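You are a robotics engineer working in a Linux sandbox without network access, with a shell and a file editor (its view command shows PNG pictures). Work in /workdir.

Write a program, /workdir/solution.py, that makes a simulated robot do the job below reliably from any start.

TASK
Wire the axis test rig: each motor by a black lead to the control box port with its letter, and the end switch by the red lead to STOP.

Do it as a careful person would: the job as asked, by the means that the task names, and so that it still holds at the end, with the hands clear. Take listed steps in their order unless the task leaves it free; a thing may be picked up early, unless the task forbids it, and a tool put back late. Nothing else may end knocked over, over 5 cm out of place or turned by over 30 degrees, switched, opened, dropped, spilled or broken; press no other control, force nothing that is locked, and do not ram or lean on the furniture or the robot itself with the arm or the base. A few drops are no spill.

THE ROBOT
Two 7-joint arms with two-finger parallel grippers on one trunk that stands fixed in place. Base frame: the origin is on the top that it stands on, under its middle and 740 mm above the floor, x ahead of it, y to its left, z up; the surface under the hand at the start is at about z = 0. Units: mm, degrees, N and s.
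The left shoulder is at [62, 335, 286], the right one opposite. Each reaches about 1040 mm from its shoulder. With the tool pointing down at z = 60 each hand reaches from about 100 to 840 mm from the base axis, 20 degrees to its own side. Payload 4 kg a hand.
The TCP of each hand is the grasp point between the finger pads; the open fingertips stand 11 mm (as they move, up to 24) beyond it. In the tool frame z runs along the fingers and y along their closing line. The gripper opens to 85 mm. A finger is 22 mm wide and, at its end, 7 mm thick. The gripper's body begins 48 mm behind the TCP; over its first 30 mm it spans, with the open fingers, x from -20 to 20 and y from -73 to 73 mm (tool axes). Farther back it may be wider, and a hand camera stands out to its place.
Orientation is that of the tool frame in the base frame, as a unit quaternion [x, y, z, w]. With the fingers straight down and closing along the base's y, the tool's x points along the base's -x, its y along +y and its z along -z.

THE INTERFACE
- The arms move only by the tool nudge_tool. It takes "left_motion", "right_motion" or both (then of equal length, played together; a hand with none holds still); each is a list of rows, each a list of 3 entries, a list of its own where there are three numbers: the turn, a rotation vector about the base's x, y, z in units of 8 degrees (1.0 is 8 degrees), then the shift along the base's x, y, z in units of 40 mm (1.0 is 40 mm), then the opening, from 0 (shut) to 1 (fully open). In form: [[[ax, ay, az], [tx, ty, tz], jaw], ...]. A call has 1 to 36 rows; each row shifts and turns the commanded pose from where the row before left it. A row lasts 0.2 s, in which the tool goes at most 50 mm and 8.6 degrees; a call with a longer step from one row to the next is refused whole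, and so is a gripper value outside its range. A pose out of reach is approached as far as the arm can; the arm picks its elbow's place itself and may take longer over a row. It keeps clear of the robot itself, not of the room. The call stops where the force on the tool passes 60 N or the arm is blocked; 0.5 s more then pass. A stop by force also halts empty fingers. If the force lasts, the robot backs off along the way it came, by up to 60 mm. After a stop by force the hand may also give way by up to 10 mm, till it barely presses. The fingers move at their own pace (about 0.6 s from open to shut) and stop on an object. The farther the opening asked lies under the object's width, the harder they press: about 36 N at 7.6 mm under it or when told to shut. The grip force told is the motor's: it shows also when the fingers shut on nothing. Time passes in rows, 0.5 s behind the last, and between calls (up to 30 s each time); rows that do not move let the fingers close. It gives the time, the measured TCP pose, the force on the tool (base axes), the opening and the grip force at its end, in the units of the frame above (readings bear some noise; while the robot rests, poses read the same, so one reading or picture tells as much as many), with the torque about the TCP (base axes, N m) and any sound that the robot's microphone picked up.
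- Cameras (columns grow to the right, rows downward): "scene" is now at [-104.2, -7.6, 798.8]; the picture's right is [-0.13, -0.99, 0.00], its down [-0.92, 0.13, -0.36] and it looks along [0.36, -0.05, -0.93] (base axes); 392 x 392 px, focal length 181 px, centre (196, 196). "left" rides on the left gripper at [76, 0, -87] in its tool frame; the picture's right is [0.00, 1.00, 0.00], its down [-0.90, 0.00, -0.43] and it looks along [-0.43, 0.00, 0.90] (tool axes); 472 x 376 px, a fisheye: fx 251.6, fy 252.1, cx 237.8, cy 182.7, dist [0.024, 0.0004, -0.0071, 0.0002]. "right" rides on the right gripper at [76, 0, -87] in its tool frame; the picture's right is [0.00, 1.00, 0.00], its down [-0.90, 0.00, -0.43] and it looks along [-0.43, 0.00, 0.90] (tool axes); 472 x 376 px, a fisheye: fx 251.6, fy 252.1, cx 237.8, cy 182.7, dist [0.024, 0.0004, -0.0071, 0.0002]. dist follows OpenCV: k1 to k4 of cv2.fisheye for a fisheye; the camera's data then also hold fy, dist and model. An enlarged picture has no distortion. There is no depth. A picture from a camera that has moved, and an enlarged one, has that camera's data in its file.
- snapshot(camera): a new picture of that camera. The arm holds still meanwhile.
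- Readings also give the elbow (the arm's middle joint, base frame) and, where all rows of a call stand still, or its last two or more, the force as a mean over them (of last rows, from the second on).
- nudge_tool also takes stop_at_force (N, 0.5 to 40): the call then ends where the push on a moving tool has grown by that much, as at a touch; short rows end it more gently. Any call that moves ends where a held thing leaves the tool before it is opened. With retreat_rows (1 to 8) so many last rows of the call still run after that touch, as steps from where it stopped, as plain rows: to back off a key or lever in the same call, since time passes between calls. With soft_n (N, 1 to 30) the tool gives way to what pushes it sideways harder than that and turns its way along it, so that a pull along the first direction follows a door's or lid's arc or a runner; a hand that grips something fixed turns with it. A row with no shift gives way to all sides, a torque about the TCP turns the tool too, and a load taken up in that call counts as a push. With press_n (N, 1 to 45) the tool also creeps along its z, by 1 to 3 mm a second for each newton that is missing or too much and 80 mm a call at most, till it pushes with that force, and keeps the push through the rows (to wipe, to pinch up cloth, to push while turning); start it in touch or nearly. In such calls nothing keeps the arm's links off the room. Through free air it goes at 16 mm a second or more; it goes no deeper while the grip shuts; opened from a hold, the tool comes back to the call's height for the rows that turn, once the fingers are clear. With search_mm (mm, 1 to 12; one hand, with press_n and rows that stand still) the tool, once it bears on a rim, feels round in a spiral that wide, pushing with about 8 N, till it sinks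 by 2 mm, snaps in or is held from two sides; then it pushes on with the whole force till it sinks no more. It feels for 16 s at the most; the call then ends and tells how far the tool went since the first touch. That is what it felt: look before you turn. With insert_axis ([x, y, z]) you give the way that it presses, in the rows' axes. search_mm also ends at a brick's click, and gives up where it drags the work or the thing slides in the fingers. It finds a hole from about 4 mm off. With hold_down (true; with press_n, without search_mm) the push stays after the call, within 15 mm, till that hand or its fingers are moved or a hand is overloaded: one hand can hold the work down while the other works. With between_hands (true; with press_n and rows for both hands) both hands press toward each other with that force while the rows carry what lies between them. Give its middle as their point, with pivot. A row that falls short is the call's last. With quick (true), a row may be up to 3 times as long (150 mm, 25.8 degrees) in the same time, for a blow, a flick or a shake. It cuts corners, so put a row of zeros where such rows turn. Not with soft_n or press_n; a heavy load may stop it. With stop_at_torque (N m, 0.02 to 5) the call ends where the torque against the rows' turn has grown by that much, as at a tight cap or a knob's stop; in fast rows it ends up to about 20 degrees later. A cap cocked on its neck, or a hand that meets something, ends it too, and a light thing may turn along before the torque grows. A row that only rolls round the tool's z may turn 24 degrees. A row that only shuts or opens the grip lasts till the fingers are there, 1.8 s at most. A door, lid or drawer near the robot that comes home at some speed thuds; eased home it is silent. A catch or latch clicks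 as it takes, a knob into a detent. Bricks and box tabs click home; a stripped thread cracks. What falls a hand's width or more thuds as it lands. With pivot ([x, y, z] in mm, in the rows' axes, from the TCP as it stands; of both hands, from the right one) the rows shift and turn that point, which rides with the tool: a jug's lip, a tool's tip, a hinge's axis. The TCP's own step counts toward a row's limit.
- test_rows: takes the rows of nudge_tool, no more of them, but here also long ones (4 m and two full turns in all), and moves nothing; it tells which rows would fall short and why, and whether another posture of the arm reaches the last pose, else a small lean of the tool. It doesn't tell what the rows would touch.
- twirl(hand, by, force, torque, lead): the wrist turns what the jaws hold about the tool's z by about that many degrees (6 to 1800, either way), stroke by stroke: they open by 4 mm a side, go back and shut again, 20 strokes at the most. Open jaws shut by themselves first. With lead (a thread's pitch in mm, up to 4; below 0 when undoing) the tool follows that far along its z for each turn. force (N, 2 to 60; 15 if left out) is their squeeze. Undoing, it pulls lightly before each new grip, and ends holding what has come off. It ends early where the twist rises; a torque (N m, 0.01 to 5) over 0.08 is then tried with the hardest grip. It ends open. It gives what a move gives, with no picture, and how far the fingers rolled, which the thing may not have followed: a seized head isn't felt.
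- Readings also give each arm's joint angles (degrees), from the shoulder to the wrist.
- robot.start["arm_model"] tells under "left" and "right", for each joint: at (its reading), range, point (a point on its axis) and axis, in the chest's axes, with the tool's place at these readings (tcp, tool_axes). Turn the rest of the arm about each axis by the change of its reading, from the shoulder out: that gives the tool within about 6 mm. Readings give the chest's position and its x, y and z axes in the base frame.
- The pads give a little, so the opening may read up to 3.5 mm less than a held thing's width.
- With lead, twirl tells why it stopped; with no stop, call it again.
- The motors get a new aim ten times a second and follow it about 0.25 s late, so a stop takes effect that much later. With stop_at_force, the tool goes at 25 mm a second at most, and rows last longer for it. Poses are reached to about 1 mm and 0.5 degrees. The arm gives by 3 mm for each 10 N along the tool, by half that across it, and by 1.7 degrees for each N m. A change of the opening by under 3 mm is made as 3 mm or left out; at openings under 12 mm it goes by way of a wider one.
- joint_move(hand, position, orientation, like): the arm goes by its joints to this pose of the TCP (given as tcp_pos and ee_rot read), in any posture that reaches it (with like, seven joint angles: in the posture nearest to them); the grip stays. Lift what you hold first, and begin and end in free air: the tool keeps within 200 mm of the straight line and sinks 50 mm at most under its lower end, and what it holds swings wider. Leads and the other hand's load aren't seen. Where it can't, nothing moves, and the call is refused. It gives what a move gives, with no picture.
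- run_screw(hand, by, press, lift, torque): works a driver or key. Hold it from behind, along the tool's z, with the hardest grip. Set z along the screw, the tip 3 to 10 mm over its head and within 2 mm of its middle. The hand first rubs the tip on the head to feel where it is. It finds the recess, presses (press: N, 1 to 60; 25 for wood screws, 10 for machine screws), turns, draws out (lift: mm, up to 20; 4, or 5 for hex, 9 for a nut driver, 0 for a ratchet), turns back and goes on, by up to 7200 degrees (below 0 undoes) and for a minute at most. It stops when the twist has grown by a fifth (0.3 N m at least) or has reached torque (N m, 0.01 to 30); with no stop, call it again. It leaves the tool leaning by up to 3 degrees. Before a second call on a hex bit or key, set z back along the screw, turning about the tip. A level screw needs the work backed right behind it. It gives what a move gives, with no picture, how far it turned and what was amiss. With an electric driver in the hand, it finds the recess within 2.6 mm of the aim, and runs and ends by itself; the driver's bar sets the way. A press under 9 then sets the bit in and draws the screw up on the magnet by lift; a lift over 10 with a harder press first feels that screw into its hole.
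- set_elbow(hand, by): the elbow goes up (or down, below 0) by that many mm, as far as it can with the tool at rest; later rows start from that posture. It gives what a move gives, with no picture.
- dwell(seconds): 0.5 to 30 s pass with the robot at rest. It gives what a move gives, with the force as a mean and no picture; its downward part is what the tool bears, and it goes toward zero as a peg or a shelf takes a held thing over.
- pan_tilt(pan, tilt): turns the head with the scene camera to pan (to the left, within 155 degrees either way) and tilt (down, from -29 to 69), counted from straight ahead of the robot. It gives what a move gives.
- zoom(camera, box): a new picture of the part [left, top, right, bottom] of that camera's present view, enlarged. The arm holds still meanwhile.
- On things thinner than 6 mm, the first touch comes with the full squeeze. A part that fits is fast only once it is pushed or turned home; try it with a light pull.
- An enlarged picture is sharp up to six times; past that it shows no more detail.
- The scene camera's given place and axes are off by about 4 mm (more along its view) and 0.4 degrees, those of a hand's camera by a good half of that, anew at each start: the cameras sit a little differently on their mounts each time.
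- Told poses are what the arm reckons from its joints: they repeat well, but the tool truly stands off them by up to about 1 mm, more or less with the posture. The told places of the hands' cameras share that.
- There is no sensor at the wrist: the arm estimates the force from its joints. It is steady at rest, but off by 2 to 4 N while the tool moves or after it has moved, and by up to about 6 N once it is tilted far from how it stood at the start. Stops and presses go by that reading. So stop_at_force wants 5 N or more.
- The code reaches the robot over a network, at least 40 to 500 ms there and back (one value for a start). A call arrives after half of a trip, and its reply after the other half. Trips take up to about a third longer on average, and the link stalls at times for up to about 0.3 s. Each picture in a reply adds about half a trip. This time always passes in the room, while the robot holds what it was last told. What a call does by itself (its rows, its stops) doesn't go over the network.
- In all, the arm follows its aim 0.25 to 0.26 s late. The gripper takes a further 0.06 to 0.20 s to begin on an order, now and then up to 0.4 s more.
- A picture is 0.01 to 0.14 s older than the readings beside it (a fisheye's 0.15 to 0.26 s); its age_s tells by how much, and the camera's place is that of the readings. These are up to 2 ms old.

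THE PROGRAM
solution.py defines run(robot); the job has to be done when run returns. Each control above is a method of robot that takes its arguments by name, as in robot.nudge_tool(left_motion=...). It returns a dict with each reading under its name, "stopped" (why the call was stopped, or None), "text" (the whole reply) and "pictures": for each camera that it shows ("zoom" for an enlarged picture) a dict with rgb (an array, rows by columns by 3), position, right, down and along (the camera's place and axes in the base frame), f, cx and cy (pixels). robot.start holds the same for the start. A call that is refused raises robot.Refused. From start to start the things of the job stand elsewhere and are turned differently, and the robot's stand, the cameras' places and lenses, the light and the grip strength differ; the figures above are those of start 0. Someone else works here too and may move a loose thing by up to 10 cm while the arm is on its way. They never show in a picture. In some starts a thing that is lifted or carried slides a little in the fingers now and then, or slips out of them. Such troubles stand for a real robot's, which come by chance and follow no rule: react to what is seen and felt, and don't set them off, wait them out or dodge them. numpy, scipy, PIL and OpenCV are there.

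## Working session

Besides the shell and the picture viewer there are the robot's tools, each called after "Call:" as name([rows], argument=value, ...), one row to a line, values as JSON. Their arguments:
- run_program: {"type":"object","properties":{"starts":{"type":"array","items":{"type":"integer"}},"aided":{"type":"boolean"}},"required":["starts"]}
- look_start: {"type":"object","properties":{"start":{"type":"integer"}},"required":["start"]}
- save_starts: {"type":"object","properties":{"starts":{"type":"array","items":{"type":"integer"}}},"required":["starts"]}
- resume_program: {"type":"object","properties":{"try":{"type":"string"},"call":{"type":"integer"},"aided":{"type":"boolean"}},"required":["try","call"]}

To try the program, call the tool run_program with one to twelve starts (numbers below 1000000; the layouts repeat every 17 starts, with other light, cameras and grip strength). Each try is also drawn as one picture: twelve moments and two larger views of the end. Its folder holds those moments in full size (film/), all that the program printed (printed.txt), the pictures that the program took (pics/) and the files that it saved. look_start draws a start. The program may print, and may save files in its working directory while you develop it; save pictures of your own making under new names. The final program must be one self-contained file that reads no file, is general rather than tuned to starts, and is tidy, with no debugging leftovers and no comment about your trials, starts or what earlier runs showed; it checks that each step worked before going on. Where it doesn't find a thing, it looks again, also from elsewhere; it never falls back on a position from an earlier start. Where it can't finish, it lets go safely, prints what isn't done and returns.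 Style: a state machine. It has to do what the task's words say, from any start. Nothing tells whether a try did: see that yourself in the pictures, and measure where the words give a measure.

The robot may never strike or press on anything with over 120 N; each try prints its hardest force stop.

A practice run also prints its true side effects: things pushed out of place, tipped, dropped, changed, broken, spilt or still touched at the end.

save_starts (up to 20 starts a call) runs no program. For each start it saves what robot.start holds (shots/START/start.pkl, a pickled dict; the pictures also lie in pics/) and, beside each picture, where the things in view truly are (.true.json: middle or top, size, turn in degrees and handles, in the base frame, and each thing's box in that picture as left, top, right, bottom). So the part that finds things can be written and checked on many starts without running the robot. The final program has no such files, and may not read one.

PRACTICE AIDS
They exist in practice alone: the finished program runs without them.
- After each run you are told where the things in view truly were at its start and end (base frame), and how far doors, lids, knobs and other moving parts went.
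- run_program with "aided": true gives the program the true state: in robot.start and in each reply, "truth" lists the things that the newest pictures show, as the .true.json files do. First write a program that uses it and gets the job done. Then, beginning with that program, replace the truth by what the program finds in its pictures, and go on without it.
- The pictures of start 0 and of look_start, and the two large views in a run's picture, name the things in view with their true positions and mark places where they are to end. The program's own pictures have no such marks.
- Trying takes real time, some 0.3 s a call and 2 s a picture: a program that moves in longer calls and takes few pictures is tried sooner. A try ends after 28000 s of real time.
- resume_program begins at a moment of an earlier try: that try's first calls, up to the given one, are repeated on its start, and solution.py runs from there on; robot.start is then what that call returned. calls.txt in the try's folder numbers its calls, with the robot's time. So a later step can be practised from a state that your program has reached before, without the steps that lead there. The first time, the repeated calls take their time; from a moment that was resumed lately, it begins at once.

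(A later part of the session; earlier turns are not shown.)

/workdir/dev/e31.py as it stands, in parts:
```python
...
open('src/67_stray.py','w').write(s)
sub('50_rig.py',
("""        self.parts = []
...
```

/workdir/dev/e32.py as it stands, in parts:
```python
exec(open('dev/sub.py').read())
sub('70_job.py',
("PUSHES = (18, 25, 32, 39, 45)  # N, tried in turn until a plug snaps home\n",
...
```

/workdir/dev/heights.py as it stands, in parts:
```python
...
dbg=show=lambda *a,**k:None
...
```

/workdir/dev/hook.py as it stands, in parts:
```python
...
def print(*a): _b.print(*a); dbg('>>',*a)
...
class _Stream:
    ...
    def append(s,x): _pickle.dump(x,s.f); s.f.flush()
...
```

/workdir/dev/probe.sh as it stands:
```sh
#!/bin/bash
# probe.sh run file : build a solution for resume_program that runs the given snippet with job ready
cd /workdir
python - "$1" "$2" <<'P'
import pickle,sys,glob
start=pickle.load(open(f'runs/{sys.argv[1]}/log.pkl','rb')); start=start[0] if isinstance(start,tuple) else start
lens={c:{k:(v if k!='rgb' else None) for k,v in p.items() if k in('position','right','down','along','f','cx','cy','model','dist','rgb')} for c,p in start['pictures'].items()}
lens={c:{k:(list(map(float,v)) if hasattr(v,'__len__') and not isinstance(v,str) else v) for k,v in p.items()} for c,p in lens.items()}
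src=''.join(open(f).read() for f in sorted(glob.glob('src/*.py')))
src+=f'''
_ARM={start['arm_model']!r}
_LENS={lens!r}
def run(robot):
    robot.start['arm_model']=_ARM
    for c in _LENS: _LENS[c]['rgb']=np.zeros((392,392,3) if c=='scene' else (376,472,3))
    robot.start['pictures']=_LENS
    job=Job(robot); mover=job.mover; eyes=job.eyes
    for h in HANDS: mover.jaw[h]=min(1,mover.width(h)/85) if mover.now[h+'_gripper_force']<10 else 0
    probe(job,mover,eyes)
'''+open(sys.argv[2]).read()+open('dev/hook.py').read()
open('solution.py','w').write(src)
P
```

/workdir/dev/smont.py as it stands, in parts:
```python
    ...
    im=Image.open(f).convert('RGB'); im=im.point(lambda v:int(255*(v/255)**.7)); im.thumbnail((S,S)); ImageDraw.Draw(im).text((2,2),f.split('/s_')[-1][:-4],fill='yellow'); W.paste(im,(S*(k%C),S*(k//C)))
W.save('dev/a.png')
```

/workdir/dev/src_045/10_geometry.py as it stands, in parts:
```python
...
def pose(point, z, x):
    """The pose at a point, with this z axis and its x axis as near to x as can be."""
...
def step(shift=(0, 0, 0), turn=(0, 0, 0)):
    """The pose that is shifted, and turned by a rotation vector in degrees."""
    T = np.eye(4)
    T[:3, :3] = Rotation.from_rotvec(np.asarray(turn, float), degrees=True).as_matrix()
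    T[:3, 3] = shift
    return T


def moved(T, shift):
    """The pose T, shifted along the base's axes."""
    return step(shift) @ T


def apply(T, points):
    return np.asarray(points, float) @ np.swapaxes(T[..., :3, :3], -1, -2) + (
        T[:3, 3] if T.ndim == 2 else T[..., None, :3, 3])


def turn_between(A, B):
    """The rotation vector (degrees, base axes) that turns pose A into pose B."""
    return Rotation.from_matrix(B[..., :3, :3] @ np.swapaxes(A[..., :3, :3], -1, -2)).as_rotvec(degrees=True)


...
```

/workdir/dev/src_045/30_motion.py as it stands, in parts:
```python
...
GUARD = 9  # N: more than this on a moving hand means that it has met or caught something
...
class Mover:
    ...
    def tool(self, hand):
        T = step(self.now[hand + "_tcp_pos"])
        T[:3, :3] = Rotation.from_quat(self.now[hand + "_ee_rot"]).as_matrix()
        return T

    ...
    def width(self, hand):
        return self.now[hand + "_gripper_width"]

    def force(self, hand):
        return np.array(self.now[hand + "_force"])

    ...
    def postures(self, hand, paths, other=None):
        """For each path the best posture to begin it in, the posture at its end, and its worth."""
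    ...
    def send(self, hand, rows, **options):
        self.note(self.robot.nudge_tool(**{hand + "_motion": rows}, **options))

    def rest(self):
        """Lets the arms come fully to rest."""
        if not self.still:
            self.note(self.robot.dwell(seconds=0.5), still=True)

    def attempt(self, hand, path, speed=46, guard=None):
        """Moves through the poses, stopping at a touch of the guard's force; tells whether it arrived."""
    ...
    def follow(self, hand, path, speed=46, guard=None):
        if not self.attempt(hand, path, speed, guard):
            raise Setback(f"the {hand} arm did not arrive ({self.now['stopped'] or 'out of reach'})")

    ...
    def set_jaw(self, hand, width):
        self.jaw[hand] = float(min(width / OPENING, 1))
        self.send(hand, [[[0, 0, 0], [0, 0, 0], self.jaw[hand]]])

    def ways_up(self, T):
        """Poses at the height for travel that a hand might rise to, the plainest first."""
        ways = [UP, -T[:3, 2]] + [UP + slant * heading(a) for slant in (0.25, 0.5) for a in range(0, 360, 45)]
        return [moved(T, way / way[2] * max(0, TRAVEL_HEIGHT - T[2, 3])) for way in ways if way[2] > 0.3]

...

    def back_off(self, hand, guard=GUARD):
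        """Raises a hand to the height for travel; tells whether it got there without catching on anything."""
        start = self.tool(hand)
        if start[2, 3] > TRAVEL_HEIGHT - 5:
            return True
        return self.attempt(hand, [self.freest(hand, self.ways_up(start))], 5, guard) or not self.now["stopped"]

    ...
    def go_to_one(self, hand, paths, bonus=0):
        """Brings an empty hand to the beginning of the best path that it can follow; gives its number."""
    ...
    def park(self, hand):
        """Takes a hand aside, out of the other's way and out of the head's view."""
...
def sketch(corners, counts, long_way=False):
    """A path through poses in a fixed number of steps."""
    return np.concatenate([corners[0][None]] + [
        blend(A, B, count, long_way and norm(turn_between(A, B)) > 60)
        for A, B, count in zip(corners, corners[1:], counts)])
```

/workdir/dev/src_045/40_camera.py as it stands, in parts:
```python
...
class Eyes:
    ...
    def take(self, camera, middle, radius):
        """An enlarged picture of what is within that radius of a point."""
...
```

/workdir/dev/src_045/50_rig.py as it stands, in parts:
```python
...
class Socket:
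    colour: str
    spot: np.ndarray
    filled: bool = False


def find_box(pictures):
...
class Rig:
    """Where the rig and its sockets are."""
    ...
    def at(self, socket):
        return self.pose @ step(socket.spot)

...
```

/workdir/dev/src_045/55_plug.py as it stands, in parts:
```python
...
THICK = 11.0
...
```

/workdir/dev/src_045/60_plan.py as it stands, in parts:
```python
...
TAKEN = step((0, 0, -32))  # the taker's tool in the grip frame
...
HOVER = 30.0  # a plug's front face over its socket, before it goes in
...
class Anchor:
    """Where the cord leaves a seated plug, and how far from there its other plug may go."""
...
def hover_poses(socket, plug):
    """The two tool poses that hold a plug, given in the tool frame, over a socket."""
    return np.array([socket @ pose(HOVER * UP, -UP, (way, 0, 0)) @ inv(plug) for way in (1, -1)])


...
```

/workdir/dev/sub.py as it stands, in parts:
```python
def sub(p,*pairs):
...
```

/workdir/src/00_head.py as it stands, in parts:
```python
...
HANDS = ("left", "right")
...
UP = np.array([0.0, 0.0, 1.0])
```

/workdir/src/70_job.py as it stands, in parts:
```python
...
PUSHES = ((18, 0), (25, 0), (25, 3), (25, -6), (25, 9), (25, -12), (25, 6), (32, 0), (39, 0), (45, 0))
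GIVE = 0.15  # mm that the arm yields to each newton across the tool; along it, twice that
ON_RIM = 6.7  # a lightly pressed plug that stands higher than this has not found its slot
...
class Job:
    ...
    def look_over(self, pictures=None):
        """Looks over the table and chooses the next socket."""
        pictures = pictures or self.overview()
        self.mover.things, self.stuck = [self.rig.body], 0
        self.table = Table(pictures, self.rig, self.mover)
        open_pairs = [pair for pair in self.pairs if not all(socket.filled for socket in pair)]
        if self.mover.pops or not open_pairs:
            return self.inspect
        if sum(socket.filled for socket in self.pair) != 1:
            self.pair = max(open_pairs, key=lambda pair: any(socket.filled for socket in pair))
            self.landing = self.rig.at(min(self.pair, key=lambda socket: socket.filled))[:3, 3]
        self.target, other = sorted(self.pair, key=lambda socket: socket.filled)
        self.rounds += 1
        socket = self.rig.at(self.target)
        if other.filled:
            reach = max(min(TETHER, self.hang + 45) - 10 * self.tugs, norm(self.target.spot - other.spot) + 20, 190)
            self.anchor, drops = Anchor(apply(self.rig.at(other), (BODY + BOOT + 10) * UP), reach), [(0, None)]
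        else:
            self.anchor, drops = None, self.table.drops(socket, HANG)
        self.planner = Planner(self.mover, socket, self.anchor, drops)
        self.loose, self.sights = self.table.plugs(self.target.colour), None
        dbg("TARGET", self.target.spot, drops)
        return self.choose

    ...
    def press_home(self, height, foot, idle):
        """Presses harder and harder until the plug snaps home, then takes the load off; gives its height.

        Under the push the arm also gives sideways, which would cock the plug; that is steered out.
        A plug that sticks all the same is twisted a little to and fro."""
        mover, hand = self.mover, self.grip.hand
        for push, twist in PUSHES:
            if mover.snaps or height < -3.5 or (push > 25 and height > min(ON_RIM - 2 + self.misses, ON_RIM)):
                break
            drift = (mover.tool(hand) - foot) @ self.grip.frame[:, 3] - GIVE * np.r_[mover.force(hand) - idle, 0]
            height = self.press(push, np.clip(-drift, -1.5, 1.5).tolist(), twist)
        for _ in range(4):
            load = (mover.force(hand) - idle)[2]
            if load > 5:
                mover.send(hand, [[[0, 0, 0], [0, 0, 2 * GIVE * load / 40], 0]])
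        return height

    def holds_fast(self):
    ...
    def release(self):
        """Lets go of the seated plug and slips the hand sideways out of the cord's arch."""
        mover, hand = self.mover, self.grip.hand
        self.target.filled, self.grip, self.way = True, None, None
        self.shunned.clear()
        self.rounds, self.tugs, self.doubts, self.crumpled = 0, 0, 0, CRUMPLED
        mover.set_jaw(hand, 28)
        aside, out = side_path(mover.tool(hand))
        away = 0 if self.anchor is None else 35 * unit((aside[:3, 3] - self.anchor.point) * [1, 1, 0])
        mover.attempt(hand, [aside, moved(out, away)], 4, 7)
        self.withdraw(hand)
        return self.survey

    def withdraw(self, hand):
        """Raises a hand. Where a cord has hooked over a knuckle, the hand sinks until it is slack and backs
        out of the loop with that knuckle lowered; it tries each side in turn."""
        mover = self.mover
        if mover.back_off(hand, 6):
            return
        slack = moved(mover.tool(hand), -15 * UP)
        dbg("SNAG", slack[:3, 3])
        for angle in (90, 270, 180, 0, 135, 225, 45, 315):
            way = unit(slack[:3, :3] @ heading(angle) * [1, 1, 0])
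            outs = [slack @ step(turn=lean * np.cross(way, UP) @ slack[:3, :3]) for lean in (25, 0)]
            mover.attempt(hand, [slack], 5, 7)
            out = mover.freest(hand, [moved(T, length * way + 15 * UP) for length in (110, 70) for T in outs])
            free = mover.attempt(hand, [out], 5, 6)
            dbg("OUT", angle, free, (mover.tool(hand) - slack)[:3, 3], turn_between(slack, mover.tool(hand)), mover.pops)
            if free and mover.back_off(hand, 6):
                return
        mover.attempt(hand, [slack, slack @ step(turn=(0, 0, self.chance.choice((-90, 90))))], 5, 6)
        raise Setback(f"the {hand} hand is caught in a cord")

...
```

```bash
cd /workdir && cat > /tmp/e.py <<'E'
exec(open('dev/sub.py').read())
sub('50_rig.py',("    filled: bool = False\n","    filled: bool = False\n    tugged: bool = False  # its plug may have been drawn up a little\n"))
sub('30_motion.py',
("def back_off(self, hand, guard=GUARD):","def back_off(self, hand, speed=5, guard=GUARD):"),
("self.ways_up(start))], 5, guard)","self.ways_up(start))], speed, guard)"))
sub('70_job.py',
("GIVE = 0.15","CREEP = 2  # mm in a row for a hand that may be hooked in a cord, so that it stops before it pulls hard\nGIVE = 0.15"),
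("""        if self.mover.pops or not open_pairs:
            return self.inspect
""","""        tugged = [socket for socket in self.pair if socket.tugged and self.pair not in open_pairs and self.rounds < 6]
        if self.mover.pops or not (open_pairs or tugged):
            return self.inspect
        self.rounds += 1
        if tugged:
            self.target = tugged[0]
            return self.press_again
"""),
("""        self.rounds += 1
        socket = self.rig.at(self.target)
""","""        socket = self.rig.at(self.target)
"""),
("""        for _ in range(4):
            load = (mover.force(hand) - idle)[2]
            if load > 5:
                mover.send(hand, [[[0, 0, 0], [0, 0, 2 * GIVE * load / 40], 0]])
        return height
""","""        self.unload(hand, idle)
        return height

    def unload(self, hand, idle):
        for _ in range(4):
            load = (self.mover.force(hand) - idle)[2]
            if load > 5:
                self.mover.send(hand, [[[0, 0, 0], [0, 0, 2 * GIVE * load / 40], 0]])
"""),
("self.target.filled, self.grip, self.way = True, None, None","self.target.filled, self.target.tugged, self.grip, self.way = True, False, None, None"),
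("""        mover.attempt(hand, [aside, moved(out, away)], 4, 7)
        self.withdraw(hand)
        return self.survey
""","""        mover.attempt(hand, [aside, moved(out, away)], CREEP, 7)
        self.withdraw(hand)
        return self.survey

    def press_again(self):
        \"\"\"Takes hold of a seated plug whose cord has been tugged, and presses it home once more.\"\"\"
        mover, stand = self.mover, [[[0, 0, 0], [0, 0, 0], 0]] * 10
        self.target.tugged = False
        seats = moved(hover_poses(self.rig.at(self.target), inv(TAKEN)), -HOVER * UP)
        paths = np.array([sketch([moved(seat, 170 * UP), seat], [4]) for seat in seats])
        hand = max(HANDS, key=lambda hand: mover.postures(hand, paths)[2].max())
        seat = seats[mover.go_to_one(hand, paths)]
        mover.set_jaw(hand, 34)
        mover.follow(hand, [seat], 2 * CREEP, 7)
        mover.rest()
        idle, mover.jaw[hand] = mover.force(hand), 0
        mover.send(hand, stand, soft_n=5)
        dbg("AGAIN", hand, mover.width(hand), (inv(seat) @ mover.tool(hand))[:3, 3], turn_between(seat, mover.tool(hand)), mover.force(hand) - idle)
        self.target.filled = mover.width(hand) > THICK - 2.5
        if self.target.filled:
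            mover.send(hand, stand, press_n=30, insert_axis=[0, 0, -1])
            dbg("PRESSED", (inv(seat) @ mover.tool(hand))[:3, 3], mover.force(hand) - idle, mover.snaps)
            self.unload(hand, idle)
        mover.set_jaw(hand, 34)
        self.withdraw(hand)
        return self.survey
"""),
("""        if mover.back_off(hand, 6):
            return
""","""        if mover.back_off(hand, CREEP, 6):
            return
        for socket in self.pair:
            socket.tugged = True
"""),
("free = mover.attempt(hand, [out], 5, 6)","free = mover.attempt(hand, [out], CREEP, 6)"),
("if free and mover.back_off(hand, 6):","if free and mover.back_off(hand, CREEP, 6):"))
E
python /tmp/e.py; grep -n "back_off" src/*.py; cat dev/hook.py | head -60; python - <<'E'
import sys; sys.argv=['x']
exec(open('dev/heights.py').read().split("if __name__")[0])
rig,_,_=pickle.load(open('dev/h_045_start222.pkl','rb')); print(rig.pose.round(4).tolist())
E
```

```text
src/30_motion.py:207:        if not self.back_off(hand):
src/30_motion.py:213:    def back_off(self, hand, speed=5, guard=GUARD):
src/70_job.py:703:        if mover.back_off(hand, CREEP, 6):
src/70_job.py:716:            if free and mover.back_off(hand, CREEP, 6):

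# ======== development hook (not part of the final program)
import builtins as _b
_dbg=open('debug.txt','w',buffering=1)
def dbg(*a): _b.print(*a,file=_dbg)
def print(*a): _b.print(*a); dbg('>>',*a)
import pickle as _pickle, time as _time, traceback as _tb
class _Stream:
    def __init__(s,name): s.f=open(name,'wb')
    def append(s,x): _pickle.dump(x,s.f); s.f.flush()
class _Rec:
    def __init__(s, robot):
        s._r=robot; s.Refused=robot.Refused; s.start=robot.start; s.log=_Stream('log.pkl'); s.log.append(robot.start); s.n=0; s.truth=robot.start.get('truth')
    def __getattr__(s, name):
        def call(**k):
            s.n+=1; t0=_time.process_time()
            try: r=getattr(s._r,name)(**k)
            except s.Refused as e:
                s.log.append((name,k,str(e))); dbg(f'  #{s.n} {name} REFUSED {e}'); raise
            s.log.append((name,k,r)); s.truth=r.get('truth',s.truth)
            h='left' if 'left_motion' in k or k.get('hand')=='left' else 'right'
            if name=='test_rows': dbg(f'  #{s.n} test {h} {r["text"][:170]}')
            elif 'time' in r:
                ex=[l[:150] for l in r['text'].split('\n') if not l.startswith(('left_','right_','chest','head','time')) and 'allow a turn' not in l]; ex=[l[:70] if l.startswith('stopped') else l for l in ex]
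                o={a:b for a,b in k.items() if a in('press_n','search_mm','stop_at_force')}
                dbg(f"  #{s.n} {name[:5]} {h[0]} {o or ''} t{r['time']} p{r[h+'_tcp_pos']} F{r[h+'_force']} w{r[h+'_gripper_width']} q{[round(x) for x in r[h+'_joint angles']]} {ex or ''}")
            else: dbg(f"  #{s.n} {name} {k.get('camera')}")
            return r
        return call
_shown=[]
def show(pictures,plug=None):
    for p in pictures:
        im=np.clip(p.rgb,0,255).astype(np.uint8).copy()
        if plug is not None:
            try:
                for u in p.project(outline(p,plug.pose,plug.colour)[0]): cv2.circle(im,tuple(np.round(u*16).astype(int)),22,(0,255,0),-1,cv2.LINE_AA,4)
            except Exception: pass
        im=cv2.resize(im,(280,280),interpolation=cv2.INTER_AREA)
        cv2.putText(im,f'{_REC[0].n} {p.camera[0]} '+(f'{plug.score:.2f}' if plug else ''),(2,14),0,.5,(255,255,0),1)
        cv2.imwrite(f'v{len(_shown):03d}_{_REC[0].n}.jpg',im[...,::-1]); _shown.append(1)
def show_held(pictures,grip,T,score):
    for p in pictures:
        size=280; c=p.project(apply(T,(0,0,-9))); r=p.f*26/norm(apply(T,(0,0,-9))-p.eye); s=size/2/r
        M=np.array([[s,0,size/2-s*c[0]],[0,s,size/2-s*c[1]]])
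        im=cv2.warpAffine((np.sqrt(np.clip(p.rgb,0,255)/255)*255).astype(np.uint8),M,(size,size),flags=cv2.INTER_CUBIC)
        sh=HeldShape(grip.colour,grip.roll); spots,along,out,radius,weight,side=sh.lines
        eye=apply(inv(T),p.eye); normal=unit(np.cross(along,spots-eye))
        points=spots+radius*normal*np.clip((normal*out).sum(-1,keepdims=True),-1,1)
        hid=np.any([hidden_by(*so,eye,spots+(radius+.15)*out) for so in sh.solids],axis=0)
        for u in p.project(apply(T,points[~hid])): cv2.circle(im,tuple(np.round((M@np.r_[u,1])*16).astype(int)),18,(0,255,0),-1,cv2.LINE_AA,4)
        cv2.putText(im,f'{_REC[0].n} {p.camera[0]} {score:.2f}',(2,14),0,.5,(255,255,0),1)
        cv2.imwrite(f'v{len(_shown):03d}_{_REC[0].n}.jpg',im[...,::-1]); _shown.append(1)
def show_pinches(p,options):
    if p is None: return
    im=np.clip(p.rgb,0,255).astype(np.uint8).copy()
    for k,(w,T) in enumerate(options[::18]):
        a=p.project(apply(T,[[0,-9,FINGERTIP-3],[0,9,FINGERTIP-3]])).round().astype(int)
        cv2.line(im,tuple(a[0].tolist()),tuple(a[1].tolist()),(0,255,0) if k==0 else (255,255,0) if k<4 else (0,120,255),2)
    im=cv2.resize(im,(280,280),interpolation=cv2.INTER_AREA)
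    cv2.putText(im,f'{_REC[0].n} {p.camera[0]}',(2,14),0,.5,(255,255,0),1)
[[-0.3722, -0.9282, 0.0, 363.9043], [0.9282, -0.3722, 0.0, 180.1087], [0.0, 0.0, 1.0, -0.7318], [0.0, 0.0, 0.0, 1.0]]
```

Call:
save_starts(starts=[222])

```text
shots/222: start.pkl, pics/000_scene.true.json, pics/000_right.true.json, pics/000_left.true.json
```

```bash
cd /workdir && cp shots/222/start.pkl runs/045_start222/log.pkl && sed -n 60,100p dev/hook.py && cat > dev/p_again.py <<'E'
def probe(job,mover,eyes):
    global CREEP
    hand=min(HANDS,key=lambda h:mover.tool(h)[2,3]); c=mover.tool(hand)[:3,3]
    rig=Rig(np.array([[-0.3722,-0.9282,0,363.9],[0.9282,-0.3722,0,180.1],[0,0,1,-0.73],[0,0,0,1.]]),3)
    rig.pose=rig.glimpse=step((363.9,180.1,-.73),(0,0,111.85))
    rig.parts=[Socket('white',np.array(p)) for p in([-108,-19,67.8],[36.1,-18.9,67.7],[108.2,-19,67.7])]+[Socket('red',np.array([-36,-29,49.7]))]
    job.rig=rig; job.pair=(rig.ports[2],rig.parts[1]); mover.things=[rig.body]
    for s in job.pair: s.filled=True
    job.target=job.pair[1]; job.anchor=Anchor(apply(rig.at(job.pair[0]),39*UP),200)
    def look(tag):
        r=mover.robot.snapshot(camera='scene'); t=r.get('truth')
        r2=mover.robot.snapshot(camera=hand); t=(t or [])+(r2.get('truth') or [])
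        _b.print(tag,mover.snaps,mover.pops,sorted({(x['name'][:7],str(x.get('middle'))) for x in t if ('plug' in x['name'] and x['middle'][2]>40) or 'rig' in x['name']}))
        p=eyes.take('scene',c,170); cv2.imwrite(f's_{tag}_0.jpg',p.rgb.astype(np.uint8)[...,::-1])
        cv2.imwrite(f's_{tag}_2.jpg',r2['pictures'][hand]['rgb'][...,::-1])
    real=globals()['dbg']; k=[0]
    def spy(*a):
        real(*a)
        if a[0] in('SNAG','OUT','AGAIN','PRESSED'): _b.print(*a); k[0]+=1; look(f'b{k[0]:02d}')
    globals()['dbg']=spy
    look('a')
    CREEP=FIRST
    try: job.release()
    except Setback as e: print(e)
    CREEP=2
    for h in HANDS: mover.park(h)
    look('m')
    for s in job.pair:
        job.target=s
        try: job.press_again()
        except Setback as e: print(e)
        for h in HANDS: mover.park(h)
        look('z%d'%s.spot[0])
FIRST=5
E
bash dev/probe.sh 045_start222 dev/p_again.py; python -c "
import json;print(json.load(open('shots/222/pics/000_scene.true.json')))" | cut -c1-600
```

```text
    cv2.putText(im,f'{_REC[0].n} {p.camera[0]}',(2,14),0,.5,(255,255,0),1)
    cv2.imwrite(f'v{len(_shown):03d}_{_REC[0].n}.jpg',im[...,::-1]); _shown.append(1)
_REC=[None]
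def dbg_hang(hang,pictures,points):
    show(pictures)
    ts=[np.array(t['centre'])-points[0] for t in (_REC[0].truth or []) if t['name'].endswith('plug')]
    ts=[t for t in ts if t[2]<-25 and norm(t[:2])<150 and t[2]>-345]
    dbg('HANG',hang,'true',ts)
_fits=[None]
def _spy(name):
    fn=globals()[name]
    def call(*a):
        r=fn(*a)
        if name=='fit_held' and a[4]!=SLID: return r
        ps=[dict(camera=p.camera,rgb=p.rgb.astype(np.uint8),pose=p.pose,f=p.f,middle=p.middle,fingers=p.fingers) for p in a[0]]
        _fits[0].append((name,_REC[0].n,ps,[x if not isinstance(x,list) else [(q.colour,q.pose,q.score) for q in x] for x in a[1:]],(r.colour,r.pose,r.score) if isinstance(r,Plug) else (a[1],*r),_REC[0].truth))
        return r
    globals()[name]=call
for _n in ('fit_held','measure_plug'): _spy(_n)
_run=run
def run(robot):
    np.set_printoptions(precision=1,suppress=True,linewidth=200)
    rec=_Rec(robot); t0=_time.process_time(); _REC[0]=rec; _fits[0]=_Stream('fits.pkl')
    try: _run(rec)
    except BaseException: print(_tb.format_exc())
    finally:
        print('cpu',round(_time.process_time()-t0,1),'calls',rec.n,'MB',__import__('resource').getrusage(0).ru_maxrss//1000)
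{'time_s': 0.0, 'things': [{'name': 'black motor lead', 'centre': [49.0, 176.0, 17.0], 'corners': [[79.0, 101.0, 6.0], [42.0, 243.0, 33.0], [40.0, 242.0, 24.0], [39.0, 103.0, 6.0]], 'top_z': 50.0, 'box': [162, 212, 192, 223]}, {'name': 'motor plug', 'centre': [77.0, 83.0, 6.0], 'size': [11.0, 16.0, 37.0], 'yaw': -123.0, 'tilt': 90, 'foot_top_z': [0.0, 11.0]}, {'name': 'motor plug', 'centre': [38.0, 86.0, 6.0], 'size': [11.0, 16.0, 37.0], 'yaw': 117.0, 'tilt': 90, 'foot_top_z': [0.0, 11.0]}, {'name': 'black motor lead', 'centre': [-31.0, 189.0, 17.0], 'corners': [[-9.0, 113.0, 6.0], [-27.0, 256
```

```bash
cd /workdir && sed -i "s/sorted({(x\['name'\]\[:7\],str(x.get('middle'))) for x in t if ('plug' in x\['name'\] and x\['middle'\]\[2\]>40) or 'rig' in x\['name'\]})/sorted({(x['name'][:7],str(x.get('centre')),x.get('tilt')) for x in t if ('plug' in x['name'] and x['centre'][2]>40) or 'rig' in x['name']})/" dev/p_again.py && grep -n centre dev/p_again.py && bash dev/probe.sh 045_start222 dev/p_again.py && python -c "import ast;ast.parse(open('solution.py').read())"
```

```text
13:        _b.print(tag,mover.snaps,mover.pops,sorted({(x['name'][:7],str(x.get('centre')),x.get('tilt')) for x in t if ('plug' in x['name'] and x['centre'][2]>40) or 'rig' in x['name']}))
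```

Call:
resume_program(try="045_start222", call=202, aided=true)

```text
start 222: the program ran to its end; ended at 409 s after 3 calls; force stops 0; side effects: rig lead z is still touched; picture: runs/047_start222/film.png
truly, at the start (base frame, mm): black motor lead middle [49.0, 176.0, 17.0]; motor plug middle [77.0, 83.0, 6.0], turned -123.0 degrees; motor plug middle [38.0, 86.0, 6.0], turned 117.0 degrees; black motor lead middle [-31.0, 189.0, 17.0]; motor plug middle [-9.0, 95.0, 6.0], turned 10.0 degrees; black motor lead middle [475.0, 512.0, 5.0]; motor plug middle [385.0, 477.0, 6.0], turned 145.0 degrees; motor plug middle [377.0, 515.0, 6.0], turned 149.0 degrees; red switch lead middle [173.0, 21.0, 11.0]; switch plug middle [156.0, -6.0, 6.0], turned 68.0 degrees; switch plug middle [118.0, 8.0, 6.0], turned 57.0 degrees; orange t-shirt middle [256.0, 693.0, 30.0], its own corners (two of the hem, then the upper outer ends) [[235.0, 616.0, 2.0], [284.0, 682.0, 5.0], [341.0, 681.0, 1.0], [166.0, 638.0, 1.0]], the middle of its top edge [280.0, 791.0, 9.0], 18% lying open; axis test rig middle [364.0, 182.0, 34.0], turned 112.0 degrees; folded orange t-shirt middle [401.0, 913.0, 31.0], turned 91.0 degrees; folded orange t-shirt middle [395.0, 906.0, 10.0], turned 89.0 degrees
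truly, at the end (base frame, mm): black motor lead middle [49.0, 176.0, 17.0]; motor plug middle [77.0, 83.0, 6.0], turned -123.0 degrees; motor plug middle [38.0, 86.0, 6.0], turned 117.0 degrees; black motor lead middle [-31.0, 189.0, 17.0]; motor plug middle [-9.0, 95.0, 6.0], turned 10.0 degrees; motor plug middle [-49.0, 95.0, 6.0], turned -62.0 degrees; black motor lead middle [354.0, 245.0, 90.0]; motor plug middle [368.0, 222.0, 79.0], turned 113.0 degrees; motor plug middle [290.0, 185.0, 67.0], turned -67.0 degrees; red switch lead middle [173.0, 21.0, 11.0]; switch plug middle [156.0, -6.0, 6.0], turned 68.0 degrees; switch plug middle [118.0, 8.0, 6.0], turned 57.0 degrees; axis test rig middle [364.0, 182.0, 34.0], turned 112.0 degrees; red fuse middle [272.0, -518.0, 16.0], turned 90.0 degrees; blue fuse middle [272.0, -466.0, 16.0], turned 90.0 degrees; memory stick middle [232.0, -466.0, 28.0], turned 90.0 degrees
a 0 0 [('axis te', '[364.0, 182.0, 34.0]', 0), ('motor p', '[290.0, 185.0, 67.0]', 1), ('motor p', '[368.0, 222.0, 79.0]', 1)]
Traceback (most recent call last):
  File "solution.py", line 2522, in run
    try: _run(rec)
         ~~~~^^^^^
  File "solution.py", line 2405, in run
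    probe(job,mover,eyes)
    ~~~~~^^^^^^^^^^^^^^^^
  File "solution.py", line 2428, in probe
    try: job.release()
         ~~~~~~~~~~~^^
  File "solution.py", line 2305, in release
    mover, hand = self.mover, self.grip.hand
                              ^^^^^^^^^^^^^^
AttributeError: 'NoneType' object has no attribute 'hand'

cpu 0.0 calls 3 MB 104
```

```bash
cd /workdir && sed -i "s/^    look('a')/    look('a'); job.grip=rear_grip(hand,'white',inv(TAKEN),False)/" dev/p_again.py && bash dev/probe.sh 045_start222 dev/p_again.py
```

```text
(no output)
```

Call:
resume_program(try="045_start222", call=202, aided=true)

```text
start 222: the program ran to its end; ended at 598 s after 139 calls; force stops 0; side effects: none; picture: runs/048_start222/film.png
truly, at the start (base frame, mm): black motor lead middle [49.0, 176.0, 17.0]; motor plug middle [77.0, 83.0, 6.0], turned -123.0 degrees; motor plug middle [38.0, 86.0, 6.0], turned 117.0 degrees; black motor lead middle [-31.0, 189.0, 17.0]; motor plug middle [-9.0, 95.0, 6.0], turned 10.0 degrees; black motor lead middle [475.0, 512.0, 5.0]; motor plug middle [385.0, 477.0, 6.0], turned 145.0 degrees; motor plug middle [377.0, 515.0, 6.0], turned 149.0 degrees; red switch lead middle [173.0, 21.0, 11.0]; switch plug middle [156.0, -6.0, 6.0], turned 68.0 degrees; switch plug middle [118.0, 8.0, 6.0], turned 57.0 degrees; orange t-shirt middle [256.0, 693.0, 30.0], its own corners (two of the hem, then the upper outer ends) [[235.0, 616.0, 2.0], [284.0, 682.0, 5.0], [341.0, 681.0, 1.0], [166.0, 638.0, 1.0]], the middle of its top edge [280.0, 791.0, 9.0], 18% lying open; axis test rig middle [364.0, 182.0, 34.0], turned 112.0 degrees; folded orange t-shirt middle [401.0, 913.0, 31.0], turned 91.0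 degrees; folded orange t-shirt middle [395.0, 906.0, 10.0], turned 89.0 degrees
truly, at the end (base frame, mm): black motor lead middle [49.0, 176.0, 17.0]; motor plug middle [77.0, 83.0, 6.0], turned -123.0 degrees; motor plug middle [38.0, 86.0, 6.0], turned 117.0 degrees; black motor lead middle [-31.0, 189.0, 17.0]; motor plug middle [-9.0, 95.0, 6.0], turned 10.0 degrees; black motor lead middle [361.0, 221.0, 66.0]; motor plug middle [368.0, 222.0, 79.0], turned 112.0 degrees; motor plug middle [290.0, 184.0, 67.0], turned -68.0 degrees; red switch lead middle [173.0, 21.0, 11.0]; switch plug middle [156.0, -6.0, 6.0], turned 68.0 degrees; switch plug middle [118.0, 8.0, 6.0], turned 57.0 degrees; red fuse middle [272.0, -518.0, 16.0], turned 90.0 degrees; blue fuse middle [272.0, -466.0, 16.0], turned 90.0 degrees; memory stick middle [232.0, -466.0, 28.0], turned 90.0 degrees; grey relay middle [232.0, -518.0, 23.0], turned 90.0 degrees; green terminal plug middle [188.0, -518.0, 18.0], turned 90.0 degrees
 False [-6.3 -3.3  1.8] [-0.8  2.2  0.1] 0
b02 0 0 [('axis te', '[364.0, 182.0, 34.0]', 0), ('motor p', '[290.0, 185.0, 67.0]', 1), ('motor p', '[367.0, 221.0, 79.0]', 5)]
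OUT 270 False [5.3 2.7 0.7] [ 0.7 -2.1 -0. ] 0
b03 0 0 [('axis te', '[364.0, 182.0, 34.0]', 0), ('motor p', '[290.0, 185.0, 67.0]', 1), ('motor p', '[369.0, 222.0, 79.0]', 5)]
OUT 180 True [-43.2 101.3  15.9] [23.   9.5 -0.1] 0
b04 0 0 [('axis te', '[364.0, 182.0, 34.0]', 0), ('motor p', '[290.0, 185.0, 67.0]', 1), ('motor p', '[368.0, 222.0, 79.0]', 3)]
OUT 0 False [  9.9 -23.5   4.1] [-6.3 -2.6  0.5] 0
b05 0 0 [('axis te', '[364.0, 182.0, 34.0]', 0), ('motor p', '[290.0, 185.0, 67.0]', 3), ('motor p', '[368.0, 221.0, 79.0]', 5)]
OUT 135 False [-9.6  4.7  2.2] [1.6 3.2 0.1] 0
b06 0 0 [('axis te', '[364.0, 182.0, 34.0]', 0), ('motor p', '[290.0, 185.0, 67.0]', 3), ('motor p', '[366.0, 223.0, 80.0]', 7)]
OUT 225 False [ 1.8 12.1  1.7] [ 3.5 -1.1 -0.2] 0
b07 0 0 [('axis te', '[364.0, 182.0, 34.0]', 0), ('motor p', '[290.0, 185.0, 67.0]', 3), ('motor p', '[368.0, 223.0, 80.0]', 6)]
OUT 45 False [-23.4 -60.4   8.3] [-14.5   6.    0.5] 0
b08 0 0 [('axis te', '[364.0, 182.0, 34.0]', 0), ('motor p', '[290.0, 185.0, 67.0]', 3), ('motor p', '[367.0, 221.0, 80.0]', 6), ('motor p', '[367.0, 221.0, 80.0]', 7)]
OUT 315 True [103.6 -41.4  13.8] [ -9.3 -23.3   0.2] 0
b09 0 0 [('axis te', '[364.0, 182.0, 34.0]', 0), ('motor p', '[290.0, 185.0, 67.0]', 3), ('motor p', '[369.0, 223.0, 80.0]', 5)]
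m 0 0 [('motor p', '[290.0, 185.0, 67.0]', 3), ('motor p', '[369.0, 223.0, 80.0]', 5)]
AGAIN left 16.0 [-0.2  0.7  0.7] [-0.2 -0.3 -0.3] [-0.2 -1.1  2.2]
b10 0 0 [('axis te', '[364.0, 182.0, 34.0]', 0), ('motor p', '[290.0, 184.0, 67.0]', 1), ('motor p', '[369.0, 223.0, 80.0]', 5)]
PRESSED [-0.1  0.5  1.2] [-2.8  2.3 26. ] 0
b11 0 0 [('axis te', '[364.0, 182.0, 34.0]', 0), ('motor p', '[290.0, 184.0, 67.0]', 1), ('motor p', '[369.0, 223.0, 80.0]', 5)]
z30 0 0 [('motor p', '[290.0, 184.0, 67.0]', 2), ('motor p', '[369.0, 223.0, 80.0]', 5)]
AGAIN left 16.0 [-0.9  0.4  1.5] [ 0.4 -0.3  0.1] [ 1.1  0.1 -0.1]
b12 0 0 [('axis te', '[365.0, 182.0, 34.0]', 0), ('motor p', '[290.0, 184.0, 67.0]', 2), ('motor p', '[368.0, 222.0, 80.0]', 0)]
PRESSED [-0.5  0.1  2.8] [-4.5  3.4 30.4] 0
b13 0 0 [('axis te', '[365.0, 182.0, 34.0]', 0), ('motor p', '[290.0, 184.0, 67.0]', 2), ('motor p', '[368.0, 222.0, 79.0]', 0)]
z36 0 0 [('motor p', '[290.0, 184.0, 67.0]', 2), ('motor p', '[368.0, 222.0, 79.0]', 0)]
cpu 1.0 calls 139 MB 106
```

```bash
cd /workdir && head -c 1500 runs/048_start222/printed.txt; cat dev/smont.py; ls runs/048_start222 | tr '\n' ' '; python - <<'E'
from PIL import Image
import glob,numpy as np,cv2
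T=[]
for tag in ['a','b01','b04','b09','m','b12']:
    row=[]
    for k in (0,2):
        im=cv2.imread(f'runs/048_start222/s_{tag}_{k}.jpg'); im=cv2.resize(im,(int(im.shape[1]*330/im.shape[0]),330)); cv2.putText(im,tag,(3,18),0,.7,(0,255,255),2); row.append(im)
    T.append(np.concatenate(row,1))
cv2.imwrite('dev/a.png',np.concatenate([np.concatenate(T[k:k+2],1) for k in range(0,6,2)]))
E
```

```text
a 0 0 [('axis te', '[364.0, 182.0, 34.0]', 0), ('motor p', '[290.0, 185.0, 67.0]', 1), ('motor p', '[368.0, 222.0, 79.0]', 1)]
SNAG [372.9 209.6 104. ]
b01 0 0 [('axis te', '[364.0, 182.0, 34.0]', 0), ('motor p', '[290.0, 185.0, 67.0]', 1), ('motor p', '[368.0, 222.0, 79.0]', 2)]
OUT 90 False [-6.3 -3.3  1.8] [-0.8  2.2  0.1] 0
b02 0 0 [('axis te', '[364.0, 182.0, 34.0]', 0), ('motor p', '[290.0, 185.0, 67.0]', 1), ('motor p', '[367.0, 221.0, 79.0]', 5)]
OUT 270 False [5.3 2.7 0.7] [ 0.7 -2.1 -0. ] 0
b03 0 0 [('axis te', '[364.0, 182.0, 34.0]', 0), ('motor p', '[290.0, 185.0, 67.0]', 1), ('motor p', '[369.0, 222.0, 79.0]', 5)]
OUT 180 True [-43.2 101.3  15.9] [23.   9.5 -0.1] 0
b04 0 0 [('axis te', '[364.0, 182.0, 34.0]', 0), ('motor p', '[290.0, 185.0, 67.0]', 1), ('motor p', '[368.0, 222.0, 79.0]', 3)]
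OUT 0 False [  9.9 -23.5   4.1] [-6.3 -2.6  0.5] 0
b05 0 0 [('axis te', '[364.0, 182.0, 34.0]', 0), ('motor p', '[290.0, 185.0, 67.0]', 3), ('motor p', '[368.0, 221.0, 79.0]', 5)]
OUT 135 False [-9.6  4.7  2.2] [1.6 3.2 0.1] 0
b06 0 0 [('axis te', '[364.0, 182.0, 34.0]', 0), ('motor p', '[290.0, 185.0, 67.0]', 3), ('motor p', '[366.0, 223.0, 80.0]', 7)]
OUT 225 False [ 1.8 12.1  1.7] [ 3.5 -1.1 -0.2] 0
b07 0 0 [('axis te', '[364.0, 182.0, 34.0]', 0), ('motor p', '[290.0, 185.0, 67.0]', 3), ('motor p', '[368.0, 223.0, 80.0]', 6)]
OUT 45 False [-23.4 -60.4   8.3] [-14.5   6.    0.5] 0
b08 0 0 [('axis te', '[364.0, 182.0, 34.0]', 0), ('motor p', '[290.0, 185.0, 67.0]', 3), ('motimport sys,glob
from PIL import Image, ImageDraw
fs=sorted(glob.glob(f'runs/{sys.argv[1]}/s_*.jpg')); C=int(sys.argv[2]) if len(sys.argv)>2 else 3; S=int(sys.argv[3]) if len(sys.argv)>3 else 330
W=Image.new('RGB',(S*C,S*((len(fs)+C-1)//C)))
for k,f in enumerate(fs):
    im=Image.open(f).convert('RGB'); im=im.point(lambda v:int(255*(v/255)**.7)); im.thumbnail((S,S)); ImageDraw.Draw(im).text((2,2),f.split('/s_')[-1][:-4],fill='yellow'); W.paste(im,(S*(k%C),S*(k//C)))
W.save('dev/a.png')
calls.txt debug.txt film film.png fits.pkl log.pkl pics printed.txt s_a_0.jpg s_a_2.jpg s_b01_0.jpg s_b01_2.jpg s_b02_0.jpg s_b02_2.jpg s_b03_0.jpg s_b03_2.jpg s_b04_0.jpg s_b04_2.jpg s_b05_0.jpg s_b05_2.jpg s_b06_0.jpg s_b06_2.jpg s_b07_0.jpg s_b07_2.jpg s_b08_0.jpg s_b08_2.jpg s_b09_0.jpg s_b09_2.jpg s_b10_0.jpg s_b10_2.jpg s_b11_0.jpg s_b11_2.jpg s_b12_0.jpg s_b12_2.jpg s_b13_0.jpg s_b13_2.jpg s_m_0.jpg s_m_2.jpg s_z30_0.jpg s_z30_2.jpg s_z36_0.jpg s_z36_2.jpg solution.py 
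```

View /workdir/dev/a.png

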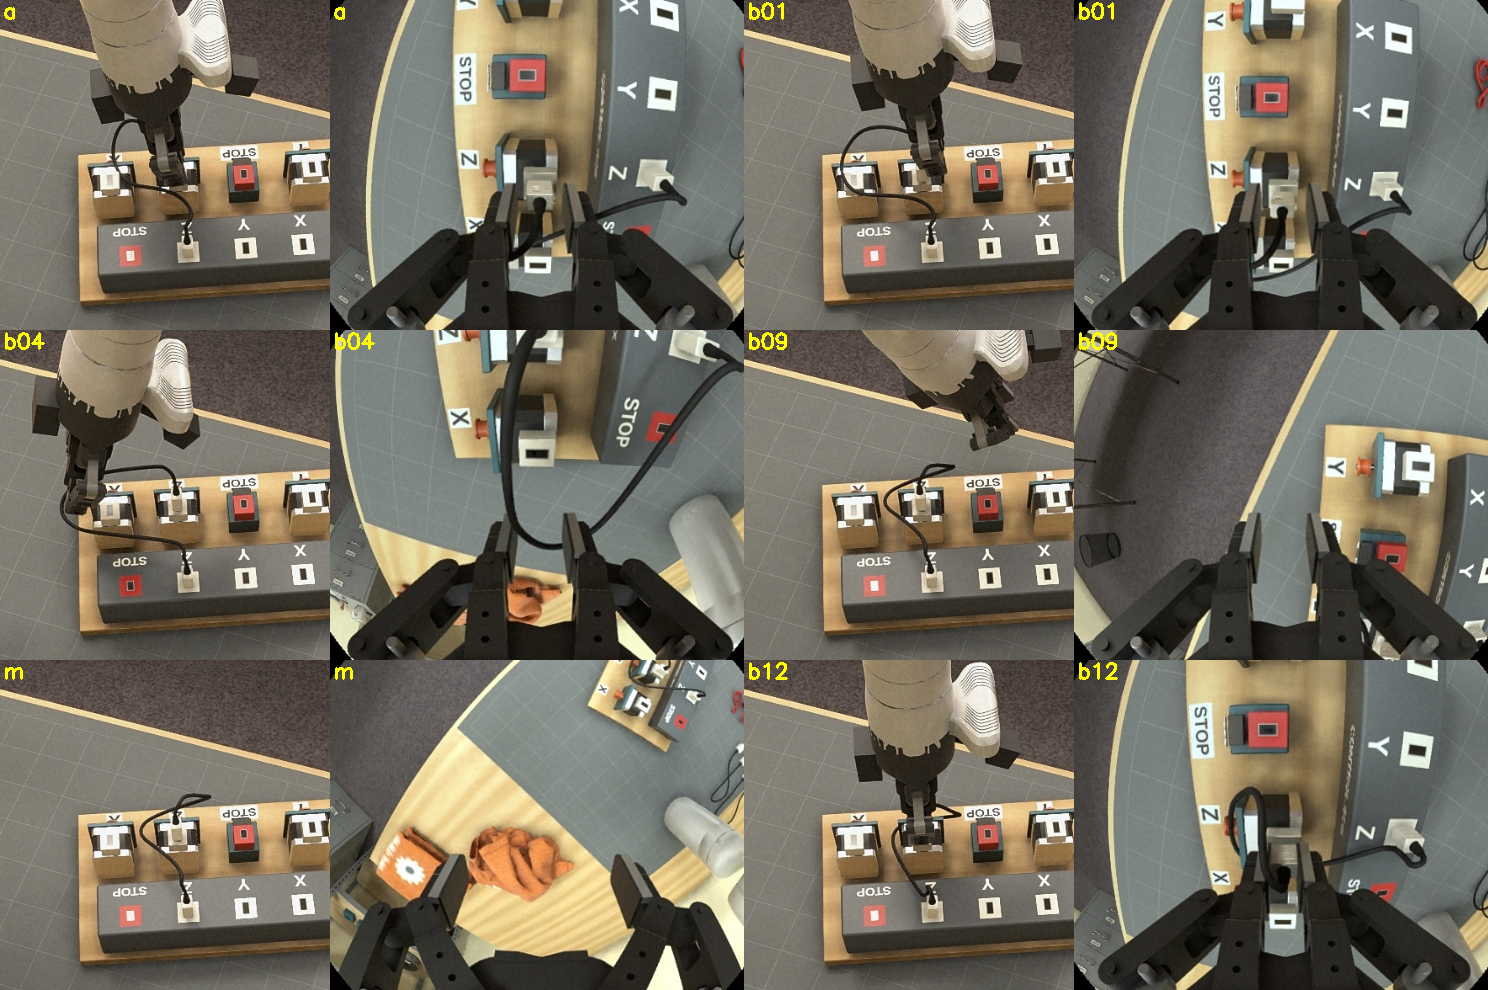

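```bash
cd /workdir && head -60 runs/048_start222/debug.txt | cut -c1-230; python - <<'E'
import cv2,numpy as np
a=[cv2.imread(f'runs/048_start222/s_{t}_2.jpg') for t in('a','b01')]
a=[cv2.resize((np.sqrt(x[170:376,120:350]/255)*255).astype(np.uint8),None,fx=3,fy=3,interpolation=cv2.INTER_CUBIC) for x in a]
b=[cv2.imread(f'runs/048_start222/s_{t}_0.jpg') for t in('a','b01')]
b=[cv2.resize((np.sqrt(x[x.shape[0]//4:x.shape[0]*3//4,x.shape[1]//4:x.shape[1]*3//4]/255)*255).astype(np.uint8),(690,690),interpolation=cv2.INTER_CUBIC) for x in b]
cv2.imwrite('dev/a.png',np.concatenate([np.concatenate(a,1),np.concatenate(b,1)]))
E
```

```text
  #1 snapshot scene
  #2 snapshot left
  #3 zoom scene
  #4 nudge l  t409.4 p[366.4, 224.2, 103.7] F[1.1, -1.1, -0.1] w27.5 q[12, 20, -2, 130, -11, 26, 63] 
  #5 nudge l {'stop_at_force': 7} t411.4 p[372.5, 208.3, 115.4] F[-0.6, 0.2, -5.2] w27.5 q[15, 19, -1, 128, -10, 30, 59] ['stopped in row 7 (left hand): the force on the tool changed by as much']
  #6 test left every row is in reach
  #7 nudge l {'stop_at_force': 6} t412.7 p[372.9, 209.6, 119.0] F[1.6, 1.3, -0.3] w28.1 q[15, 18, -1, 127, -10, 31, 60] ['stopped in row 3 (left hand): the force on the tool changed by as much']
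SNAG [372.9 209.6 104. ]
  #8 snapshot scene
  #9 snapshot left
  #10 dwell r  t414.3 p[380.3, -499.4, 340.2] F[1.9, 1.2, -0.2] w85.1 q[-2, 7, 31, 93, -4, 81, -57] 
  #11 zoom scene
  #12 nudge l {'stop_at_force': 7} t415.8 p[373.1, 209.6, 104.3] F[2.4, 0.4, 0.6] w27.5 q[14, 21, -2, 128, -10, 28, 60] 
  #13 test left every row is in reach
  #14 nudge l {'stop_at_force': 6} t417.4 p[366.6, 206.3, 105.8] F[3.0, 2.1, 1.4] w28.1 q[13, 21, -3, 127, -11, 30, 61] ['stopped in row 4 (left hand): the force on the tool changed by as much']
OUT 90 False [-6.3 -3.3  1.8] [-0.8  2.2  0.1] 0
  #15 snapshot scene
  #16 snapshot left
  #17 dwell r  t419.0 p[380.3, -499.4, 340.2] F[1.8, 1.2, -0.2] w85.1 q[-2, 7, 31, 93, -4, 81, -57] 
  #18 zoom scene
  #19 nudge l {'stop_at_force': 7} t420.2 p[371.4, 209.2, 103.5] F[0.5, -0.2, -0.9] w28.1 q[13, 21, -3, 128, -11, 28, 61] 
  #20 test left every row is in reach
  #21 nudge l {'stop_at_force': 6} t421.9 p[378.2, 212.3, 104.7] F[-0.6, 0.6, 0.0] w28.1 q[15, 20, -1, 129, -9, 25, 59] ['stopped in row 4 (left hand): the force on the tool changed by as much']
OUT 270 False [5.3 2.7 0.7] [ 0.7 -2.1 -0. ] 0
  #22 snapshot scene
  #23 snapshot left
  #24 dwell r  t423.5 p[380.3, -499.4, 340.2] F[1.9, 1.2, -0.3] w85.1 q[-2, 7, 31, 93, -4, 81, -57] 
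  #25 zoom scene
  #26 nudge l {'stop_at_force': 7} t424.7 p[373.6, 209.6, 103.9] F[1.2, 0.9, -0.2] w27.5 q[14, 21, -2, 128, -10, 27, 60] 
  #27 test left every row is in reach
  #28 nudge l {'stop_at_force': 6} t430.1 p[329.7, 310.9, 119.9] F[0.9, -0.3, 0.2] w28.1 q[28, 21, 12, 126, 13, 46, 40] 
OUT 180 True [-43.2 101.3  15.9] [23.   9.5 -0.1] 0
  #29 snapshot scene
  #30 snapshot left
  #31 dwell r  t431.7 p[380.2, -499.5, 340.2] F[1.9, 1.3, -0.3] w85.1 q[-2, 7, 31, 93, -4, 81, -57] 
  #32 zoom scene
  #33 test left every row is in reach
  #34 nudge l {'stop_at_force': 6} t436.2 p[329.4, 309.3, 192.7] F[1.1, -1.5, -1.4] w28.1 q[28, 12, 11, 120, 13, 61, 42] ['stopped in row 17 (left hand): the force on the tool changed by as muc']
  #35 nudge l {'stop_at_force': 7} t442.7 p[372.9, 212.5, 103.7] F[0.6, 0.2, 1.4] w27.5 q[15, 21, -1, 128, -11, 28, 61] 
  #36 test left every row is in reach
  #37 nudge l {'stop_at_force': 6} t445.1 p[382.8, 186.1, 108.1] F[-0.7, 2.2, 0.2] w27.5 q[7, 21, -9, 129, -20, 23, 70] ['stopped in row 8 (left hand): the force on the tool changed by as much']
OUT 0 False [  9.9 -23.5   4.1] [-6.3 -2.6  0.5] 0
  #38 snapshot scene
  #39 snapshot left
  #40 dwell r  t446.7 p[380.3, -499.4, 340.2] F[2.0, 1.3, -0.2] w85.1 q[-2, 7, 31, 93, -4, 81, -57] 
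  #41 zoom scene
  #42 nudge l {'stop_at_force': 7} t448.8 p[374.6, 207.8, 103.6] F[2.0, 0.8, -0.2] w28.1 q[16, 21, -1, 128, -11, 27, 60] 
  #43 test left every row is in reach
  #44 nudge l {'stop_at_force': 6} t450.6 p[363.3, 214.3, 106.2] F[3.4, 0.4, -0.4] w28.1 q[16, 21, 0, 127, -9, 32, 59] ['stopped in row 5 (left hand): the force on the tool changed by as much']
OUT 135 False [-9.6  4.7  2.2] [1.6 3.2 0.1] 0
  #45 snapshot scene
  #46 snapshot left
  #47 dwell r  t452.2 p[380.3, -499.5, 340.2] F[1.8, 1.2, -0.3] w85.1 q[-2, 7, 31, 93, -4, 81, -57] 
  #48 zoom scene
  #49 nudge l {'stop_at_force': 7} t453.7 p[371.3, 209.4, 103.6] F[0.2, 1.1, 1.4] w27.5 q[14, 21, -2, 128, -11, 28, 61] 
  #50 test left every row is in reach
  #51 nudge l {'stop_at_force': 6} t455.5 p[374.7, 221.7, 105.7] F[-0.1, 0.7, 1.6] w28.1 q[19, 20, 2, 128, -6, 28, 56] ['stopped in row 5 (left hand): the force on the tool changed by as much']
OUT 225 False [ 1.8 12.1  1.7] [ 3.5 -1.1 -0.2] 0
  #52 snapshot scene
  #53 snapshot left
```

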